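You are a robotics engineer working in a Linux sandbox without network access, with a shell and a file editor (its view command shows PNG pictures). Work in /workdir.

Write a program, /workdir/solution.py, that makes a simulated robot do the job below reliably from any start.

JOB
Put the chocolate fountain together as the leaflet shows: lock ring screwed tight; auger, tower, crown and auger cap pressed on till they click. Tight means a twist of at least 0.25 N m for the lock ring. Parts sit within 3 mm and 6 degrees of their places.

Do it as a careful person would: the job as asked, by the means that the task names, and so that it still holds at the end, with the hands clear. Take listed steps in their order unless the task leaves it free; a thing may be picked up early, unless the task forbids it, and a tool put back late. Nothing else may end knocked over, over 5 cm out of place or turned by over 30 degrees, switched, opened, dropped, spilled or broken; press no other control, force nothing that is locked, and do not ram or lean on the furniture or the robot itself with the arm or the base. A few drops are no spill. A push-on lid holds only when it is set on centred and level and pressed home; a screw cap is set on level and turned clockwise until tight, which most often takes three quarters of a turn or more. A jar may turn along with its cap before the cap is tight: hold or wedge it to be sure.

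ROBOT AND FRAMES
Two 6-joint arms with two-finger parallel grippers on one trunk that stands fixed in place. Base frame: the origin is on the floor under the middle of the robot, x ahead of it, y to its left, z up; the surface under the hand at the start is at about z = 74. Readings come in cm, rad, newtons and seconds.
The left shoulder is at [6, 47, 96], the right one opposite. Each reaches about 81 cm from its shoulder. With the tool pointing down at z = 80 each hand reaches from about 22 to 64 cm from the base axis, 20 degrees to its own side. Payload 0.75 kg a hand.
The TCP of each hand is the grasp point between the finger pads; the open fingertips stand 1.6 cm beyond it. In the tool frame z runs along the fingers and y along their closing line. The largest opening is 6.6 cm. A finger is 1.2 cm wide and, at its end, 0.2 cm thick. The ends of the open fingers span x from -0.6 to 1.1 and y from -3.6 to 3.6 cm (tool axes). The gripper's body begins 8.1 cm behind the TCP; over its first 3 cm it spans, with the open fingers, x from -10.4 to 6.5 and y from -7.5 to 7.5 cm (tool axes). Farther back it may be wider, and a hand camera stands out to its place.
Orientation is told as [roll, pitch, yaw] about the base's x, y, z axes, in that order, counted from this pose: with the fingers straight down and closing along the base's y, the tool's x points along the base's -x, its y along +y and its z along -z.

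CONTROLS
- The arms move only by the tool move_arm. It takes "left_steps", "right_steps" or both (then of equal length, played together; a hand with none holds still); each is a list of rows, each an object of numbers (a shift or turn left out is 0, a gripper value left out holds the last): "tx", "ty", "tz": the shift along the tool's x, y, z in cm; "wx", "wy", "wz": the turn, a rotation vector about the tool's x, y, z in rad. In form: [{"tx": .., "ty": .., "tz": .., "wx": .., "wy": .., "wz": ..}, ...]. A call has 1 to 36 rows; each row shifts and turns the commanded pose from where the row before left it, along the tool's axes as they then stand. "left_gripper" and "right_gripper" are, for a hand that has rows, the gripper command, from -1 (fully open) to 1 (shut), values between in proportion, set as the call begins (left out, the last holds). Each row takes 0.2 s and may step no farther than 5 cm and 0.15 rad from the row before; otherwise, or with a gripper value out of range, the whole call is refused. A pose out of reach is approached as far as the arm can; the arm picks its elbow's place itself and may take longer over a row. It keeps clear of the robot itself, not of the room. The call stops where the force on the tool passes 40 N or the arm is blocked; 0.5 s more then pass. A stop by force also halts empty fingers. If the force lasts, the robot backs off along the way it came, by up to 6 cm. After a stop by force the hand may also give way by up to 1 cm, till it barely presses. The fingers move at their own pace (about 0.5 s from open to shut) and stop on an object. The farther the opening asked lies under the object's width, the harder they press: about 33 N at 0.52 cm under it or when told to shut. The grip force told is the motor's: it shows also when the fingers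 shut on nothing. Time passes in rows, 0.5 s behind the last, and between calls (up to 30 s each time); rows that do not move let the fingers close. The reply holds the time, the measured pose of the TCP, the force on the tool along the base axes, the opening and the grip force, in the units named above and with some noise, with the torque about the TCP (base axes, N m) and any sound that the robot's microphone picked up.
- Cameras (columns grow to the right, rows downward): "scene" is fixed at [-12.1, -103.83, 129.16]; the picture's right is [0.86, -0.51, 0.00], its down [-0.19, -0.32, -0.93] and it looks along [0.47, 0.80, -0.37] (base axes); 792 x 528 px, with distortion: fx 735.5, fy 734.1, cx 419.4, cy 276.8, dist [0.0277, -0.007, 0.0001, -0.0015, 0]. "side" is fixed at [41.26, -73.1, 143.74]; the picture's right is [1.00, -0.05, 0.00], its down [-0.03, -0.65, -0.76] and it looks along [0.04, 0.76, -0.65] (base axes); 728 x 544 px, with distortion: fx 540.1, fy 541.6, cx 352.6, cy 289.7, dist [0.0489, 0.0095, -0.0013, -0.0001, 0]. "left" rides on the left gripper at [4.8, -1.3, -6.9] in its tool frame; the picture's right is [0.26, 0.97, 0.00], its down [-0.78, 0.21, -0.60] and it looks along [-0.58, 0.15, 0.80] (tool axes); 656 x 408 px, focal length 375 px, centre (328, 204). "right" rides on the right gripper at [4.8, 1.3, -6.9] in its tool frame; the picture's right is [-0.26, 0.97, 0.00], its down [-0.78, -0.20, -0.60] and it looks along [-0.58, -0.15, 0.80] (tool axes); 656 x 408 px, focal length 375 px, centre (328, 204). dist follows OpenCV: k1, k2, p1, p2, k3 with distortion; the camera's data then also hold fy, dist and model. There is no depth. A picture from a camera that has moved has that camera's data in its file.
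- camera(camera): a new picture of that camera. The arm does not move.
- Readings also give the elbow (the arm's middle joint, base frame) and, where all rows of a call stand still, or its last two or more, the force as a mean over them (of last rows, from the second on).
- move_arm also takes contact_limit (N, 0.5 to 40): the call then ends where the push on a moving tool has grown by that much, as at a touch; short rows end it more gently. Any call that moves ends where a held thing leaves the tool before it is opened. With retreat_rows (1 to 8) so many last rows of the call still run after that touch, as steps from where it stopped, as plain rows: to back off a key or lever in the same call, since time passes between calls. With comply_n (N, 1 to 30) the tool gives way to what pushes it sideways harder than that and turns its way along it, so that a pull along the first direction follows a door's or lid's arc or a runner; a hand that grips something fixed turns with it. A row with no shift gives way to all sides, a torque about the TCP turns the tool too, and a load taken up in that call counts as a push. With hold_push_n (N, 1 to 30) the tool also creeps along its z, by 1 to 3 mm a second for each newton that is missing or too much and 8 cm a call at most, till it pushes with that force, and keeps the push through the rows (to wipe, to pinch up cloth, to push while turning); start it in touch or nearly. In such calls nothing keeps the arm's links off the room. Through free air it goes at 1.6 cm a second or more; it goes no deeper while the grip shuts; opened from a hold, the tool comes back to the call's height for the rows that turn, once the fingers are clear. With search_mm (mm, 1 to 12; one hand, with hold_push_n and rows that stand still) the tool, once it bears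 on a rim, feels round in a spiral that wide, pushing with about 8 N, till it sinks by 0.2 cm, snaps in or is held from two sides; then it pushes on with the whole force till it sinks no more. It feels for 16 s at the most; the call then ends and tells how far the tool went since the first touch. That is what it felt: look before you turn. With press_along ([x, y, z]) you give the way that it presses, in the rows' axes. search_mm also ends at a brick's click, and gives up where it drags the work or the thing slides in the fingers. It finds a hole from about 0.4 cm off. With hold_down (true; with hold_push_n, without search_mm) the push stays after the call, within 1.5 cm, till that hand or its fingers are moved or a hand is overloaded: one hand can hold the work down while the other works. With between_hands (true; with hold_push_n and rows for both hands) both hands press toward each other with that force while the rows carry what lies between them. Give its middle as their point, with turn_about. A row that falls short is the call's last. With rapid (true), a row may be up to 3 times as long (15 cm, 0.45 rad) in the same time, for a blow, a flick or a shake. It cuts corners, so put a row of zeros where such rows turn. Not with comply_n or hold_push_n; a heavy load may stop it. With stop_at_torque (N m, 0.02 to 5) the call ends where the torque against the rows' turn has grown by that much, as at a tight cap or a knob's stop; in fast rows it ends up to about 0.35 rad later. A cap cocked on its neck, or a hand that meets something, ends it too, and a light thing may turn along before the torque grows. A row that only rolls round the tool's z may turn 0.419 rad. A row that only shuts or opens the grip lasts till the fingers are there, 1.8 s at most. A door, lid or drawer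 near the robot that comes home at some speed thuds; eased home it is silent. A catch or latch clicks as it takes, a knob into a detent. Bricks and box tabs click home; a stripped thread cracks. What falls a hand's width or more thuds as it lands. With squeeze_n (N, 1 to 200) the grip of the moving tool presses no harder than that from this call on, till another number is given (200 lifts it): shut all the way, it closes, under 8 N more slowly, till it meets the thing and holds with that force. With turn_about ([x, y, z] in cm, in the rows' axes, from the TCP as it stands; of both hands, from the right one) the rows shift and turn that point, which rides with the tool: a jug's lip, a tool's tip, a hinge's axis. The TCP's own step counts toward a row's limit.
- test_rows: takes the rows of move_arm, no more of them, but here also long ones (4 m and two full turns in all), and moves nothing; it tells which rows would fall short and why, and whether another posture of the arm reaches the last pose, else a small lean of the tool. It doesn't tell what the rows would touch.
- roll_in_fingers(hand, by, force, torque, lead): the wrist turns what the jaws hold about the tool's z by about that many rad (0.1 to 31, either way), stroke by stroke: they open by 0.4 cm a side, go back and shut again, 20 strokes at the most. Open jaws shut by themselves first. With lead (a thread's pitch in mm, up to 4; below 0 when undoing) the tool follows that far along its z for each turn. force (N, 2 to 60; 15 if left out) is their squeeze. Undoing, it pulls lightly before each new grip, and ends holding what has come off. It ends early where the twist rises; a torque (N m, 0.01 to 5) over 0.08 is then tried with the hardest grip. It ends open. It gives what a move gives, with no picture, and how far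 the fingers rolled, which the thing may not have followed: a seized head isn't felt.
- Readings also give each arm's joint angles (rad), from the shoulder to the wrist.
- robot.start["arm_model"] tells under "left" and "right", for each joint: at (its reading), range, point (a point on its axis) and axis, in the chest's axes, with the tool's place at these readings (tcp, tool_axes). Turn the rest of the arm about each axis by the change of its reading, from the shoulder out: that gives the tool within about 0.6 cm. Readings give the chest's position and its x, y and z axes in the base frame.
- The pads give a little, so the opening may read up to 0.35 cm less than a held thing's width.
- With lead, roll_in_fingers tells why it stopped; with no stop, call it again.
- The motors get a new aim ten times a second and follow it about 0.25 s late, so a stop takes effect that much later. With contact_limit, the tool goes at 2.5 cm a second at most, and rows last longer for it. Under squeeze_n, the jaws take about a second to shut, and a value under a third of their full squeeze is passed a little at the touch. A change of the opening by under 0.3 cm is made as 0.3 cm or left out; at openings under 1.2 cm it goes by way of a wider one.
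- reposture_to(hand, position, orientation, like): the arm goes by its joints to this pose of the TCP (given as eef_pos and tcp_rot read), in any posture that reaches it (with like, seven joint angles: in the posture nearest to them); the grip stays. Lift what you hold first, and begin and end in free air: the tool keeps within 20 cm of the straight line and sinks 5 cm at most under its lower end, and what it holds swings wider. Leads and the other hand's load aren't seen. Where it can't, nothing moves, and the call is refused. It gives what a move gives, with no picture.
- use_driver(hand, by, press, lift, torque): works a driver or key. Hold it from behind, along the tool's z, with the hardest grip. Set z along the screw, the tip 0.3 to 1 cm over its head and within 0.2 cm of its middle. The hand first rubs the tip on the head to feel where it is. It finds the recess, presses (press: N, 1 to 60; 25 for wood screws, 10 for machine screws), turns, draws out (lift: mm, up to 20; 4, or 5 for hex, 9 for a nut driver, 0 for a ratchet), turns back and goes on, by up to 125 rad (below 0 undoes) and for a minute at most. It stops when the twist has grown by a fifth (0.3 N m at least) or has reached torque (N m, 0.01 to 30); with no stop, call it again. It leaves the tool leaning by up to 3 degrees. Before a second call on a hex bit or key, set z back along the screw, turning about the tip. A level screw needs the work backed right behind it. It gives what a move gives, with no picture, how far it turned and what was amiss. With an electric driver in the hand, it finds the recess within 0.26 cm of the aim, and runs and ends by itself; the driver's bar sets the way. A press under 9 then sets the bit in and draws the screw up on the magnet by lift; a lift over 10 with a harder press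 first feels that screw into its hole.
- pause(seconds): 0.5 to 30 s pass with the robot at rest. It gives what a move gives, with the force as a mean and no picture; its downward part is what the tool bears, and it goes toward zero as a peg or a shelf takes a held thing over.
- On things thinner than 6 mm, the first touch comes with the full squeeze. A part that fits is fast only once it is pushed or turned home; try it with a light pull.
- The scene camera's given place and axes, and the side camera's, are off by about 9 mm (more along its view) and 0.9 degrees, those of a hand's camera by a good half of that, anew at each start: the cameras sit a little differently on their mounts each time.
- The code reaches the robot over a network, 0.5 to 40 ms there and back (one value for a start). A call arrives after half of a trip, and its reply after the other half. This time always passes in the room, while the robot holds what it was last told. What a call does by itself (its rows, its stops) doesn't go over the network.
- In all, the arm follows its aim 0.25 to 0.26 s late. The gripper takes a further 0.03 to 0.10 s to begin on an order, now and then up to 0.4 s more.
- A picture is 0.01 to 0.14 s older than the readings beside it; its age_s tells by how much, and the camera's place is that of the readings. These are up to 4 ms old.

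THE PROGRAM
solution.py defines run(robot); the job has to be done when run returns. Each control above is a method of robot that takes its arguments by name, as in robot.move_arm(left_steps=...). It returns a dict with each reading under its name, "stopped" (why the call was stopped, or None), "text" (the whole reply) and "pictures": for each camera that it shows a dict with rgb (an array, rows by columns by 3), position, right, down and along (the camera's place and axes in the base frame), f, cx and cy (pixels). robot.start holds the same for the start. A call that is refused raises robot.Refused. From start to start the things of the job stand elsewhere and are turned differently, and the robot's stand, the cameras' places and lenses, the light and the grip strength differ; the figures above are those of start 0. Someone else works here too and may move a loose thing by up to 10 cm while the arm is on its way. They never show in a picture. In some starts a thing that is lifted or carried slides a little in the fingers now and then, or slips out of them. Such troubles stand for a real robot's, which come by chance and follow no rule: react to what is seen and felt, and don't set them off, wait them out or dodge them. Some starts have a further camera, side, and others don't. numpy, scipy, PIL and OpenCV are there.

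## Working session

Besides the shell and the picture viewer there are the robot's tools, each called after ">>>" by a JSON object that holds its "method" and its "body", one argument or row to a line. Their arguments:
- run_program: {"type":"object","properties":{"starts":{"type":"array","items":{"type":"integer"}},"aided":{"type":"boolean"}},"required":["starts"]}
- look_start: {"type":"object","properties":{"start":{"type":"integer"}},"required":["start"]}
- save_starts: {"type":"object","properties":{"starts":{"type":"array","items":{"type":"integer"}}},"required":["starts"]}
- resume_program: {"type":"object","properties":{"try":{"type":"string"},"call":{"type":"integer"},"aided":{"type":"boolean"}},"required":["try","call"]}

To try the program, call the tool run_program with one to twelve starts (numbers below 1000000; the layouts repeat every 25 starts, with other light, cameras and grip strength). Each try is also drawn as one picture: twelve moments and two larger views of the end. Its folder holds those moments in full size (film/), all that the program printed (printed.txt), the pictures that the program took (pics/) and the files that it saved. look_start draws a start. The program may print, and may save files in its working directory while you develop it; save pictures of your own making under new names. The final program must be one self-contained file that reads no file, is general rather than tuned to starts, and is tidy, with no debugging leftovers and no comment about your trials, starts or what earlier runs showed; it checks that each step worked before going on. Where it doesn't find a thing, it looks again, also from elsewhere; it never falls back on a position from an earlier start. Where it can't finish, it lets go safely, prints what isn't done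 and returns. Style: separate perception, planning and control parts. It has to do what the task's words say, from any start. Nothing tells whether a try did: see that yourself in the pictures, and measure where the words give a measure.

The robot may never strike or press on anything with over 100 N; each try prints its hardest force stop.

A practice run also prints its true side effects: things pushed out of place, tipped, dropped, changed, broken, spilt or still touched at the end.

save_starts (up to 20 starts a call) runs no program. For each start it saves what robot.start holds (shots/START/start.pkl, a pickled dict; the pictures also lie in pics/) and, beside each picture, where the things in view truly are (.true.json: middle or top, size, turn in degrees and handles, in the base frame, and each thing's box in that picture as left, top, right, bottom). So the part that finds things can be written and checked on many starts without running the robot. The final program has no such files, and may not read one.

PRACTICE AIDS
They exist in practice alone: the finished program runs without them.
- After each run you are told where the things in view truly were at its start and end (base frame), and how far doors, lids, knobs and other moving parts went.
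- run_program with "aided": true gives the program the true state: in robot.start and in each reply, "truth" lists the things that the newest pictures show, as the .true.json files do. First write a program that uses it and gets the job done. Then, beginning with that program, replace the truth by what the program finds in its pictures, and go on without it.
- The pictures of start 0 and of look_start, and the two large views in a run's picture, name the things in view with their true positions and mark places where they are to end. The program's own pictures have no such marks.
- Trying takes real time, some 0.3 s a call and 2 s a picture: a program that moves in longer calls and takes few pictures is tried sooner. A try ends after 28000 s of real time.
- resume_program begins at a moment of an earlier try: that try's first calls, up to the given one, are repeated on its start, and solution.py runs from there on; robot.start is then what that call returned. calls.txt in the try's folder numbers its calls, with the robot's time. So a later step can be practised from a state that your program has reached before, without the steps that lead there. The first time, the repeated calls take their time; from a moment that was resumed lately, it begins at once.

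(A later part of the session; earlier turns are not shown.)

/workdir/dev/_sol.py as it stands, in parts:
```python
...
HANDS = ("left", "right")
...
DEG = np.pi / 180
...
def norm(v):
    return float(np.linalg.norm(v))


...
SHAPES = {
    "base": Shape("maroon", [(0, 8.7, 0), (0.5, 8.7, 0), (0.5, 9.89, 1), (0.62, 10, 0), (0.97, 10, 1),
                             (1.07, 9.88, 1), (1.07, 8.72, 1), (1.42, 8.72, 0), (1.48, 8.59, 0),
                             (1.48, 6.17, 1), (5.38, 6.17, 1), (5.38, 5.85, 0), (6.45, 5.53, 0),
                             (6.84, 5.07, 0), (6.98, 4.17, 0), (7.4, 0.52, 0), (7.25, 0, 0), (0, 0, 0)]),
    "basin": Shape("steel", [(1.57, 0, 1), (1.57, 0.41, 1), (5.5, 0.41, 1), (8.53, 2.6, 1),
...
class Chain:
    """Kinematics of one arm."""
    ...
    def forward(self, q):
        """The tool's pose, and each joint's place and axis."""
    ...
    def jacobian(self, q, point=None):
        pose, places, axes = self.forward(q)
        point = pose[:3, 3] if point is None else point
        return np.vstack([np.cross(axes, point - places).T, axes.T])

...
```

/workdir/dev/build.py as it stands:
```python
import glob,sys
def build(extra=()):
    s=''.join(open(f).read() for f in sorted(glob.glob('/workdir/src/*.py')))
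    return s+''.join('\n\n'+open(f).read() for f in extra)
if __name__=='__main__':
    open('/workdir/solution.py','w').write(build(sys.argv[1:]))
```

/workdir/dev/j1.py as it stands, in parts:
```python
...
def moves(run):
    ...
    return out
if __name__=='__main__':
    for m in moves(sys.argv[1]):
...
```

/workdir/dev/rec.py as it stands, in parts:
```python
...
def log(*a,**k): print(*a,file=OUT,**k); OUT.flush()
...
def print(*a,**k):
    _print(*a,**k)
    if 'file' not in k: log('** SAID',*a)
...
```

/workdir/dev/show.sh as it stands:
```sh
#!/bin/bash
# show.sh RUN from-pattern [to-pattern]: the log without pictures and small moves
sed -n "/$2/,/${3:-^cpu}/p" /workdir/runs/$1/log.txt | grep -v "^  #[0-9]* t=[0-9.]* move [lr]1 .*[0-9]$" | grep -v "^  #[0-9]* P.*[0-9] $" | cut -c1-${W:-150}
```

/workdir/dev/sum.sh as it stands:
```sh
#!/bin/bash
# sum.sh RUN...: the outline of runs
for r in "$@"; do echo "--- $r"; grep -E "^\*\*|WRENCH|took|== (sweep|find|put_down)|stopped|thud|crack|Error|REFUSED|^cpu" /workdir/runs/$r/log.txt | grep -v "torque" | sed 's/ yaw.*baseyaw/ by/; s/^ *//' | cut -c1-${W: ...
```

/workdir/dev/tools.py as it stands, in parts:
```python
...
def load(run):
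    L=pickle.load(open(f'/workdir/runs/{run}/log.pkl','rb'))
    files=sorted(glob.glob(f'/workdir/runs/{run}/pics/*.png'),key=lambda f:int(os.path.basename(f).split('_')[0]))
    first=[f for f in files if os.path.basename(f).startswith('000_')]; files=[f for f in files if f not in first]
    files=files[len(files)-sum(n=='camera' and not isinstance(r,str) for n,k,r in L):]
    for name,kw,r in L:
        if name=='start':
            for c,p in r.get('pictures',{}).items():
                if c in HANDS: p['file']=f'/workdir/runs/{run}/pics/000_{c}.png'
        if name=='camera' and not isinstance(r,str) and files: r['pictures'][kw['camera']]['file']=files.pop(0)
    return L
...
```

```bash
cd /workdir; dev/sum.sh 023_start{1,2,3,4} | grep -v "no place" | sed 's/\*\* //; s/ TRUE/T/' | cut -c1-110 | awk '/^took/{t=$2" "$4" c"$6; next} /sweep/{s=s"S"; next} /^FIXED/{print $0, "|", t, s; s=""; next} {print}' | sed -E 's/ -?[0-9.]+ -?[0-9.]+ -?0.00\)/)/'; W=135 dev/show.sh 023_start1 "== take crown" "== recover" | grep -v "repo"
```

```text
--- 023_start1
FIXED basin (0.08 -0.06 0.03) T(0.1 0.0 6.2) tilt 0 by -28.0 t 79.4 | left 10 c0.0 
FIXED sealing ring (0.00 -0.03 0.05) T(0.0 0.0 6.6) tilt 0 by -29.0 t 115.4 | left 30 c3.3 
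WRENCH 0.6070916456409245
FIXED lock ring (0.02 -0.05 0.01) T(0.0 0.0 7.4) tilt 0 by -29.0 t 284.2 | left 16 c1.2 
FIXED auger (-0.18 -0.19 0.07) T(0.0 0.0 8.6) tilt 0 by -29.0 t 332.1 | left 60 c0.0 S
REFUSED reposture_to it found no way there; nothing moved
FIXED tower (0.02 -0.06 0.05) T(0.0 0.0 8.8) tilt 0 by -29.0 t 400.4 | right 90 c0.3 
REFUSED reposture_to it found no way there; nothing moved
REFUSED reposture_to it found no way there; nothing moved
FIXED large tier (0.04 0.08 0.06) T(0.1 0.1 10.8) tilt 0 by -29.0 t 448.7 | right 55 c0.3 
FIXED medium tier (-0.02 0.09 0.04) T(0.0 0.1 14.7) tilt 0 by -29.0 t 491.1 | right 50 c0.0 
REFUSED reposture_to it found no way there; nothing moved
REFUSED reposture_to it found no way there; nothing moved
FIXED small tier (0.02 0.04 0.03) T(0.1 0.1 18.4) tilt 0 by -29.0 t 533.7 | right 45 c0.0 
#541 t=582.5 move r4 (33.83 2.41 95.85) F(-2 -3 3) T-0.06 w 3.46 33.2 stopped in row 4 (right hand): the held 
SAID crown: the crown does not click
== put_down crown
== put_down crown
== put_down crown
== put_down crown
== put_down crown
== put_down crown
== put_down crown
== put_down crown
== put_down crown
#580 t=638.7 repo r0 (27.61 -39.93 106.29) F(5 3 1) T-0.05 w 3.38 33.2 heard: thud, thud
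SAID Not put on: crown, auger cap
cpu 124.318911772
--- 023_start2
FIXED basin (-0.07 0.02 0.05) T(0.0 0.1 6.2) tilt 0 by -73.0 t 78.0 | left 10 c0.0 
FIXED sealing ring (0.07 -0.01 0.04) T(0.1 0.0 6.6) tilt 0 by -73.0 t 118.5 | left 16 c0.0 S
WRENCH 0.6860055603171081
FIXED lock ring (-0.01 -0.03 -0.02) T(0.0 0.0 7.4) tilt 0 by -75.0 t 326.7 | left 16 c2.9 
REFUSED reposture_to it found no way there; nothing moved
REFUSED reposture_to it found no way there; nothing moved
FIXED auger (0.04 0.10 -0.08) T(0.0 0.0 8.6) tilt 0 by -75.0 t 378.5 | left 90 c0.0 
REFUSED reposture_to it found no way there; nothing moved
FIXED tower (-0.03 -0.03 0.05) T(0.0 0.0 8.8) tilt 0 by -75.0 t 441.9 | right 65 c0.2 
FIXED large tier (0.01 0.08 0.06) T(0.0 0.1 10.8) tilt 0 by -75.0 t 487.6 | right 55 c0.5 
#459 t=501.8 repo r0 (53.00 -13.76 91.49) F(1 -0 1) T0.10 w 0.0 25.9 stopped (right hand): the held thing left
SAID medium tier: the medium tier has slipped out of the fingers
== find medium tier
SAID medium tier: the medium tier is not where it was
== find medium tier
FIXED medium tier (0.02 0.11 0.06) T(0.0 0.1 14.7) tilt 0 by -75.0 t 556.3 | right 50 c0.2 
FIXED small tier (-0.05 0.01 0.06) T(0.0 0.0 18.4) tilt 0 by -75.0 t 598.0 | right 50 c0.6 
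FIXED crown (0.03 -0.01 -0.08) T(0.0 0.0 21.4) tilt 0 by -75.0 t 653.5 | left 30 c0.0 S
FIXED auger cap (0.01 -0.00 0.07) T(0.0 0.0 24.2) tilt 0 by -75.0 t 697.1 | left 40 c0.0 S
SAID The fountain is put together.
cpu 121.182396427
--- 023_start3
FIXED basin (0.04 -0.06 0.03) T(0.0 0.0 6.2) tilt 0 by -84.0 t 75.0 | left 0 c0.0 
FIXED sealing ring (0.04 0.04 -0.01) T(-0.1 0.1 6.6) tilt 0 by -84.0 t 115.3 | left 0 c0.0 
WRENCH 0.6716644713479483
FIXED lock ring (0.03 -0.03 -0.03) T(0.0 0.0 7.4) tilt 0 by -84.0 t 295.2 | left 0 c1.2 
FIXED auger (0.06 0.04 0.08) T(0.0 0.0 8.6) tilt 0 by -84.0 t 344.1 | left 15 c0.0 S
REFUSED reposture_to it found no way there; nothing moved
FIXED tower (-0.15 0.12 0.05) T(0.0 0.0 8.8) tilt 0 by -85.0 t 407.4 | right 65 c0.3 S
REFUSED reposture_to it found no way there; nothing moved
FIXED large tier (0.00 -0.02 0.08) T(-0.1 0.0 10.8) tilt 0 by -85.0 t 457.3 | right 55 c0.2 
REFUSED reposture_to it found no way there; nothing moved
FIXED medium tier (0.06 0.01 0.08) T(0.0 0.0 14.7) tilt 0 by -85.0 t 499.7 | right 50 c0.1 
REFUSED reposture_to it found no way there; nothing moved
REFUSED reposture_to it found no way there; nothing moved
FIXED small tier (0.02 0.03 0.03) T(0.0 0.0 18.4) tilt 0 by -85.0 t 546.4 | right 50 c0.4 
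FIXED crown (0.01 -0.01 -0.07) T(0.0 0.0 21.4) tilt 0 by -85.0 t 588.9 | right 50 c0.6 
FIXED auger cap (0.01 -0.00 0.08) T(0.0 0.0 24.2) tilt 0 by -85.0 t 632.9 | left 20 c0.0 
SAID The fountain is put together.
cpu 117.707102182
--- 023_start4
FIXED basin (0.00 -0.04 0.11) T(0.1 -0.1 6.2) tilt 0 by -49.0 t 85.3 | left 20 c0.0 
FIXED sealing ring (-0.01 0.00 0.04) T(0.0 -0.1 6.6) tilt 0 by -49.0 t 141.7 | left 24 c2.0 S
WRENCH 0.6011200381989309
FIXED lock ring (0.02 0.00 -0.02) T(0.0 0.0 7.4) tilt 0 by -47.0 t 321.6 | left 0 c1.2 
FIXED auger (0.08 0.07 0.03) T(0.0 0.0 8.6) tilt 0 by -47.0 t 368.6 | left 15 c0.0 
REFUSED reposture_to it found no way there; nothing moved
FIXED tower (0.01 -0.01 0.08) T(0.0 0.0 8.8) tilt 0 by -47.0 t 432.6 | right 90 c0.5 
FIXED large tier (0.03 -0.01 0.05) T(0.0 0.0 10.8) tilt 0 by -47.0 t 496.8 | right 55 c0.5 S
FIXED medium tier (0.02 -0.03 -0.01) T(0.0 0.0 14.7) tilt 0 by -47.0 t 545.0 | right 45 c0.2 S
FIXED small tier (0.00 0.07 0.02) T(0.0 0.1 18.4) tilt 0 by -47.0 t 587.0 | right 45 c0.0 
REFUSED reposture_to it found no way there; nothing moved
REFUSED reposture_to it found no way there; nothing moved
FIXED crown (0.06 0.07 -0.11) T(0.0 0.0 21.4) tilt 0 by -47.0 t 648.0 | right 30 c0.0 S
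FIXED auger cap (0.03 0.01 0.08) T(0.0 0.0 24.2) tilt 0 by -47.0 t 690.1 | left 10 c0.0 
SAID The fountain is put together.
cpu 124.852540557
== take crown
  #501 t=544.3 move r3 (51.87 -1.02 78.85) F(-8 -6 3) T0.01 w 6.61 0.0
  #503 t=545.6 move r3 (51.82 0.64 77.17) F(-8 -6 3) T0.00 w 6.61 0.1
    settled False (0.02 -0.05 0.05) (0.2 0.1) q (36 64 51 52 48 -85)
    took right tilt 45 cost 0.7
== bring crown
  #510 t=551.7 move r5 (51.72 0.59 81.21) F(10 7 -4) T-0.02 w 5.28 32.9
== watch left 2.470685124300155
    > crown mid(0.37 0.29 28.18) foot(0.40 0.30) lean(-1.5 -0.7) TRUE(0.1 0.1 28.2) tilt 1 yaw -117.0 baseyaw -29.0
  #517 t=559.8 move r2 (34.04 3.18 103.49) F(-1 1 1) T0.03 w 5.28 32.8
  #518 P216 r crown:0.91/411 (disturbed) 
    > crown mid(-0.27 -0.26 26.36) foot(-0.31 -0.28) lean(1.4 0.9) TRUE(-0.3 -0.1 26.4) tilt 1 yaw -117.0 baseyaw -29.0
== thread crown tower 13.48 0.07
== watch left 0.8851408222575886
    > crown mid(-0.28 -0.28 26.36) foot(-0.32 -0.30) lean(1.5 0.9) TRUE(-0.3 -0.1 26.4) tilt 1 yaw -117.0 baseyaw -29.0
    settled True (-0.06 0.10 0.01) (0.4 0.0) q (61 16 85 -1 34 1)
  #527 t=571.1 move r3 (34.20 3.13 101.50) F(-0 1 2) T-0.04 w 5.28 32.7
  #529 t=572.4 move r3 (34.30 3.39 99.84) F(0 0 3) T-0.03 w 5.28 33.1
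    > crown mid(-0.01 -0.01 22.73) foot(-0.02 -0.00) lean(0.5 -0.1) TRUE(0.0 0.1 22.8) tilt 0 yaw -117.0 baseyaw -29.0
    settled True (0.06 0.03 0.15) (0.3 -0.4) q (61 18 89 -1 28 1)
  #534 t=575.0 move r4 (34.30 3.24 98.64) F(1 1 4) T0.02 w 5.28 33.3
    > crown mid(-0.02 -0.14 21.55) foot(0.00 -0.11) lean(-0.7 -1.4) TRUE(0.0 0.0 21.6) tilt 2 yaw -117.0 baseyaw -29.0
== press crown
  #537 t=576.6 move r2 (34.31 3.25 98.65) F(-2 -3 -1) T-0.02 w 5.28 32.8
  #538 t=578.0 move r4 (34.32 3.28 98.59) F(2 5 10) T-0.03 w 5.28 32.6
  #539 t=579.3 move r4 (34.33 3.25 98.56) F(2 4 16) T0.07 w 5.28 33.2
  #540 t=580.6 move r4 (34.30 3.20 98.46) F(3 6 20) T-0.01 w 5.28 32.6
  #541 t=582.5 move r4 (33.83 2.41 95.85) F(-2 -3 3) T-0.06 w 3.46 33.2 stopped in row 4 (right hand): the held thing left the tool; th
  #542 t=583.6 move r3 (33.80 2.40 95.88) F(-0 0 -4) T-0.05 w 3.46 33.1
  #543 P226 r small tier:0.68/100 tower:0.28/106 crown:0.57/118 (disturbed) auger:0.34/67 NOT ['tower', 'auger']
  #544 P227 l medium tier:0.90/41 small tier:0.81/80 (disturbed) tower:0.43/35 crown:0.36/45 auger:0.71/35 (disturbed) NOT ['tower', 'c
    > crown mid(0.34 -0.95 18.63) foot(0.22 -1.09) lean(5.5 6.0) TRUE(0.1 0.1 21.8) tilt 7 yaw -120.0 baseyaw -29.0
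  #545 t=587.2 move r10 (33.30 3.12 99.57) F(4 7 -3) T-0.02 w 3.42 32.8
  #546 t=588.5 move r4 (33.10 2.84 98.99) F(0 1 2) T-0.05 w 3.42 33.3
  #547 t=589.8 move r4 (33.01 2.66 98.54) F(2 4 9) T0.00 w 3.42 33.2
  #548 t=591.1 move r4 (33.07 2.54 98.48) F(3 4 15) T-0.04 w 3.42 33.0
  #549 t=592.5 move r4 (33.09 2.52 98.47) F(4 8 19) T0.04 w 3.42 33.2
  #550 t=593.8 move r4 (33.10 2.52 98.46) F(2 4 23) T0.06 w 3.42 33.2
  #551 t=595.1 move r4 (33.12 2.50 98.45) F(2 2 28) T0.06 w 3.42 33.1
  #552 t=596.5 move r4 (33.13 2.46 98.46) F(5 7 35) T0.10 w 3.42 32.8
  #553 t=597.7 move r3 (33.20 2.45 98.54) F(1 1 -4) T0.06 w 3.42 33.2
  #554 P228 r small tier:0.08/79 crown:0.39/239 auger:0.40/40 NOT ['small tier', 'crown', 'auger']
  #555 P229 l medium tier:0.96/27 small tier:0.17/120 crown:0.50/96 NOT ['small tier', 'crown']
  #556 P230 r small tier:0.08/104 crown:0.43/214 auger:0.59/39 NOT ['small tier', 'crown']
  #557 P231 l medium tier:0.98/41 small tier:0.11/123 crown:0.86/139 NOT ['small tier']
    > crown mid(-0.34 0.14 24.29) foot(-0.44 0.20) lean(4.2 -2.8) TRUE(-0.4 0.2 24.3) tilt 4 yaw -121.0 baseyaw -29.0
  #558 t=601.5 move r10 (33.71 2.74 98.49) F(-3 -3 12) T-0.05 w 3.42 33.2
  #559 t=602.8 move r4 (33.66 2.63 98.46) F(1 2 7) T-0.03 w 3.42 32.9
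  #560 t=604.2 move r4 (33.65 2.60 98.46) F(3 5 12) T-0.02 w 3.42 32.8
  #561 t=605.6 move r4 (33.66 2.57 98.46) F(3 4 16) T0.00 w 3.42 33.3
  #562 t=606.9 move r4 (33.67 2.55 98.45) F(4 6 21) T0.05 w 3.42 33.1
  #563 t=608.3 move r4 (33.69 2.50 98.44) F(5 5 24) T0.04 w 3.38 33.0
  #564 t=609.6 move r4 (33.73 2.48 98.44) F(2 4 28) T-0.05 w 3.38 32.6
  #565 t=610.9 move r4 (33.77 2.46 98.42) F(1 2 32) T-0.01 w 3.38 33.1
  #566 t=612.0 move r3 (33.79 2.52 98.65) F(2 2 -3) T0.01 w 3.38 33.0
  #567 P232 r small tier:0.05/125 tower:0.33/103 crown:0.78/153 (disturbed) auger:0.43/44 NOT ['small tier', 'tower', 'auger']
  #568 P233 l medium tier:0.95/41 small tier:0.11/131 tower:0.26/47 crown:0.91/139 NOT ['small tier', 'tower']
    > crown mid(0.21 0.27 24.37) foot(0.19 0.40) lean(1.1 -5.8) TRUE(0.2 0.3 24.4) tilt 6 yaw -120.0 baseyaw -29.0
** SAID crown: the crown does not click
== recover crown
```

```bash
cd /workdir; for k in 1 2 3 4; do awk '/^== press/{n=$3$4; c=0} /^== (take|thread)/{n=$3$4"-"$2} / move /{c++} /heard: snap/{for(i=1;i<=NF;i++) if($i~/^F\(/) f=$(i+2); printf "%s lvl%d F%s(prev %s); ", n,c-1,f,p} / move /{for(i=1;i<=NF;i++) if($i~/^F\(/) p=$(i+2)}' runs/023_start$k/log.txt; echo; done; W=170 dev/show.sh 023_start2 "== bring medium" "== bring med" | head -32; grep -h "#459" runs/023_start2/log.txt | cut -c70-400
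```

```text
auger lvl3 F18)(prev 13)); tower lvl5 F29)(prev 20)); 
auger lvl3 F19)(prev 18)); tower lvl3 F19)(prev 13)); crown lvl3 F20)(prev 16)); augercap lvl3 F19)(prev 18)); 
auger lvl2 F14)(prev 6)); tower lvl3 F17)(prev 14)); crown lvl3 F20)(prev 13)); augercap lvl3 F16)(prev 13)); 
auger lvl3 F21)(prev 17)); tower lvl3 F17)(prev 12)); crown lvl2 F18)(prev 10)); augercap lvl2 F16)(prev 8)); 
== bring medium tier
  #457 t=500.1 move r5 (48.94 -21.00 82.31) F(4 4 -6) T0.01 w 4.26 33.4
  #459 t=501.8 repo r0 (53.00 -13.76 91.49) F(1 -0 1) T0.10 w 0.0 25.9 stopped (right hand): the held thing left the tool; the commanded pose is now the measured one
** SAID medium tier: the medium tier has slipped out of the fingers
== recover medium tier
  #461 t=504.4 move r5 (48.72 -17.37 94.27) F(6 4 -3) T-0.03 w 6.38 0.0
== mount medium tier
== find medium tier
  #463 t=508.0 repo r0 (44.85 -21.43 98.77) F(-7 -7 -2) T0.05 w 6.38 0.0
  #464 P178 r 
medium tier spotted 0.70:0.96/140   #465 t=508.9 move r1 (44.84 -21.42 98.78) F(-8 -6 -3) T0.10 w 6.38 0.1
  #466 t=510.0 repo r0 (45.56 -21.77 93.11) F(1 1 3) T0.02 w 6.38 0.2
== take medium tier
  #468 t=513.5 repo r0 (47.71 -18.22 81.29) F(3 -1 2) T0.00 w 6.38 0.0
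  #469 P180 r medium tier:0.01/200 NOT ['medium tier']
** SAID medium tier: the medium tier is not where it was
== recover medium tier
  #470 t=515.3 move r6 (43.82 -20.49 85.34) F(6 3 -5) T0.01 w 6.38 0.0
== mount medium tier
== find medium tier
  #472 t=518.8 repo r0 (42.89 -23.53 99.01) F(-7 -4 -2) T0.11 w 6.38 0.1
  #473 P181 r 
medium tier spotted 0.69:0.96/134   #474 t=519.8 move r1 (42.89 -23.58 99.04) F(-7 -4 -2) T0.11 w 6.38 0.0
  #475 t=520.8 repo r0 (47.75 -27.18 93.11) F(2 0 3) T0.00 w 6.38 0.0
== take medium tier
  #477 t=524.2 repo r0 (50.58 -23.95 81.06) F(1 2 2) T0.00 w 6.38 0.1
  #479 t=525.4 move r3 (53.00 -22.94 78.92) F(-5 -3 3) T0.05 w 6.38 0.0
  #481 t=526.7 move r3 (54.68 -21.90 77.26) F(-5 -3 3) T0.08 w 6.38 0.0
    settled True (-0.04 0.02 -0.01) (0.0 0.1) q (26 39 108 -15 -16 10)
    took right tilt 50 cost 0.2
== bring medium tier
9 stopped (right hand): the held thing left the tool; the commanded pose is now the measured one
```

```bash
cd /workdir/dev; cat > j4.py <<'E'
from tools import *
def data(runs):
    D=[]
    for run in runs:
        st=pickle.load(open(f'/workdir/runs/{run}/log.pkl','rb'))[0][2]; ch={h:Chain(h,st) for h in HANDS}
        for m in pickle.load(open(f'/workdir/runs/{run}/moves.pkl','rb')):
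            P=np.vstack([m['q0'],m['path']]); d=P[-1]-P[-2]
            hd=np.clip(d/DEG,-1,1) if m['kind']=='swing' else np.sign(d)*(abs(d)>1e-6)
            m.update(run=run,hd=hd,e=(P[-1]+m['bias']+hd*m['band']-m['q'])/DEG,miss=(P[-1]-m['q'])/DEG,dq=(m['q']-m['q0'])/DEG,ch=ch[m['h']],d=d/DEG)
            pose,pl,ax=m['ch'].forward(m['q']); ms=[(pl[2]+pl[0])/2,(pl[2]+pl[4])/2,(pl[4]+pose[:3,3])/2]
            m['g']=[sum(w*np.cross(c-pl[j],-Z)@ax[j] for w,c in list(zip((1.5,1.2,1.2),ms))[k:])/100 for j,k in((0,0),(1,0),(2,1),(3,2),(4,2),(5,2))]
            if m['free'] and m['done']: D.append(m)
    return D
if __name__=='__main__':
  D=data(sys.argv[1:])
  for j in range(6):
    for kind in('swing','follow'):
        S=[m for m in D if m['kind']==kind and abs(m['hd'][j])==1 and m['dq'][j]*m['hd'][j]>0.6 and abs(m['d'][j])>0.15 and abs(m['q'][4])>.25]
        y=np.array([m['e'][j] for m in S]); g=np.array([m['g'][j] for m in S]); s=np.array([m['hd'][j] for m in S]); key=np.array([m['run']+m['h'] for m in S])
        A=np.c_[0*g+1,s,g,s*abs(g)]; c=np.linalg.lstsq(A,y,rcond=None)[0]; r=y-A@c
        A0=A[:,:2]; r0=y-A0@np.linalg.lstsq(A0,y,rcond=None)[0]
        per=[np.linalg.lstsq(A[key==k][:,:2],r[key==k],rcond=None)[0] for k in sorted(set(key))]; r2=r-np.array([A[i,:2]@per[sorted(set(key)).index(key[i])] for i in range(len(S))])
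        print(j,kind,len(S),'c',c,'g',np.percentile(g,[5,95]),'sd const %.2f model %.2f perarm %.2f now %.2f'%(r0.std(),r.std(),r2.std(),np.sqrt(np.mean([m['miss'][j]**2 for m in S]))),'perarm sd',np.std(per,0))
E
python j4.py 023_start{1,2,3,4}
```

```text
0 swing 297 c [-0.06  0.2   0.    0.  ] g [0. 0.] sd const 0.18 model 0.18 perarm 0.17 now 0.21 perarm sd [0.02 0.03]
0 follow 51 c [0.02 0.26 0.   0.  ] g [0. 0.] sd const 0.11 model 0.11 perarm 0.09 now 0.13 perarm sd [0.06 0.05]
1 swing 355 c [-0.07  0.17 -0.97  0.52] g [0.44 1.35] sd const 0.40 model 0.17 perarm 0.17 now 0.44 perarm sd [0.02 0.02]
1 follow 194 c [-0.25  0.35 -0.83  0.36] g [0.66 1.47] sd const 0.29 model 0.23 perarm 0.22 now 0.33 perarm sd [0.04 0.06]
2 swing 376 c [-0.23  0.71 -0.64 -0.33] g [0.38 0.64] sd const 0.24 model 0.23 perarm 0.23 now 0.29 perarm sd [0.03 0.03]
2 follow 244 c [-0.26  0.4  -0.45 -0.02] g [0.25 0.63] sd const 0.42 model 0.41 perarm 0.39 now 0.40 perarm sd [0.13 0.08]
3 swing 284 c [ 0.02  0.16 -5.26  1.01] g [-0.07  0.05] sd const 0.34 model 0.30 perarm 0.29 now 0.37 perarm sd [0.04 0.05]
3 follow 110 c [-0.   -0.06 -5.49  2.71] g [-0.05  0.03] sd const 0.35 model 0.32 perarm 0.28 now 0.42 perarm sd [0.1  0.19]
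4 swing 302 c [ 0.    0.19 -3.05  0.2 ] g [-0.04  0.11] sd const 0.27 model 0.23 perarm 0.22 now 0.30 perarm sd [0.03 0.04]
4 follow 294 c [-0.05  0.05 -2.91  1.25] g [-0.    0.12] sd const 0.36 model 0.32 perarm 0.31 now 0.37 perarm sd [0.07 0.09]
5 swing 298 c [-0.02  0.36  0.    0.  ] g [-0.  0.] sd const 0.30 model 0.30 perarm 0.30 now 0.32 perarm sd [0.03 0.04]
5 follow 118 c [0.03 0.16 0.   0.  ] g [-0.  0.] sd const 0.41 model 0.41 perarm 0.38 now 0.44 perarm sd [0.14 0.15]
```

```bash
cd /workdir/dev; cat > j5.py <<'E'
from j4 import *
D=data(sys.argv[1:])
for m in D:
    pose,pl,ax=m['ch'].forward(m['q']); seg=np.array([pl[2]-pl[0],pl[4]-pl[2],pose[:3,3]-pl[4]]); m['lev']=ax@np.cross(seg,-Z).T/30*np.array([[0,0,0],[1,1,1],[0,1,1],[0,0,1],[0,0,1],[0,0,0]])
    m['w']=1/np.linalg.norm(np.linalg.inv(m['ch'].jacobian(m['q']))*[.05,.05,.05,.003,.003,.003]/DEG,axis=1)
def fit(j,cols,S):
    y=np.array([m['e'][j] for m in S]); w=np.array([1/np.hypot(1/m['w'][j],.08) for m in S]); A=np.array([cols(m) for m in S],float)
    c=np.linalg.lstsq(A*w[:,None],y*w,rcond=None)[0]; r=y-A@c; return c,r,w
for j in range(6):
    S=[m for m in D if abs(m['hd'][j])==1 and abs(m['d'][j])>0.15 and abs(m['path'][-1][j]-m['q0'][j])>1.2*DEG and abs(m['q'][4])>.25]
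    E=[m for m in S if m['load'] is None]
    c,r,w=fit(j,lambda m:[1,*m['lev'][j],m['hd'][j],m['hd'][j]*abs(m['g'][j])],E); print(j,len(E),'full',c,'sd %.2f'%r.std(),'norm %.2f'%(r*w).std())
    cols=lambda m:[m['g'][j],m['hd'][j],m['hd'][j]*abs(m['g'][j])]
    c,r,w=fit(j,cols,E); print('   simple',c,'sd %.2f'%r.std(),'mean %.2f'%r.mean(),'follow/swing band diff %.2f'%(np.mean([x*m['hd'][j] for x,m in zip(r,E) if m['kind']=='follow'])),end=' loads: ')
    if j in(1,2,4):
        for n in SHAPES:
            T=[m for m in S if m['load']==n]
            if T: print(n[:6],'%.2f'%np.mean([(m['e'][j]-np.dot(cols(m),c)) for m in T]),end=' ')
    print()
E
python j5.py 023_start{1,2,3,4}
```

```text
0 269 full [-0.02  0.    0.    0.    0.22  0.  ] sd 0.14 norm 1.08
   simple [0.   0.23 0.  ] sd 0.14 mean -0.03 follow/swing band diff 0.02 loads: 
1 329 full [-0.02 -0.89 -0.58 -0.27  0.15  0.55] sd 0.12 norm 0.64
   simple [-1.04  0.17  0.55] sd 0.12 mean -0.00 follow/swing band diff 0.01 loads: basin -0.23 large  0.00 medium -0.02 small  0.15 tower -0.11 crown 0.00 lock r 0.08 sealin 0.03 auger  0.01 auger 0.03 
2 339 full [-0.08 -0.   -0.49 -0.12  0.42  0.23] sd 0.21 norm 0.74
   simple [-1.07  0.43  0.23] sd 0.21 mean -0.01 follow/swing band diff -0.02 loads: basin -0.18 large  -0.10 medium 0.00 small  0.01 tower 0.06 crown -0.11 lock r 0.45 sealin -0.06 auger  -0.03 auger -0.13 
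3 249 full [-0.01 -0.    0.   -0.39  0.14  4.31] sd 0.28 norm 0.74
   simple [-2.32  0.14  4.06] sd 0.28 mean 0.00 follow/swing band diff -0.17 loads: 
4 289 full [-0.01 -0.    0.   -0.61  0.18 -0.13] sd 0.21 norm 0.75
   simple [-3.37  0.18 -0.12] sd 0.21 mean 0.00 follow/swing band diff -0.01 loads: basin 0.06 large  0.07 medium -0.04 small  0.05 tower -0.12 crown 0.11 lock r -0.25 sealin 0.02 auger  0.06 auger 0.04 
5 253 full [-0.01  0.    0.    0.    0.39  0.  ] sd 0.29 norm 0.79
   simple [-0.    0.39  0.  ] sd 0.29 mean -0.03 follow/swing band diff -0.18 loads: 
```

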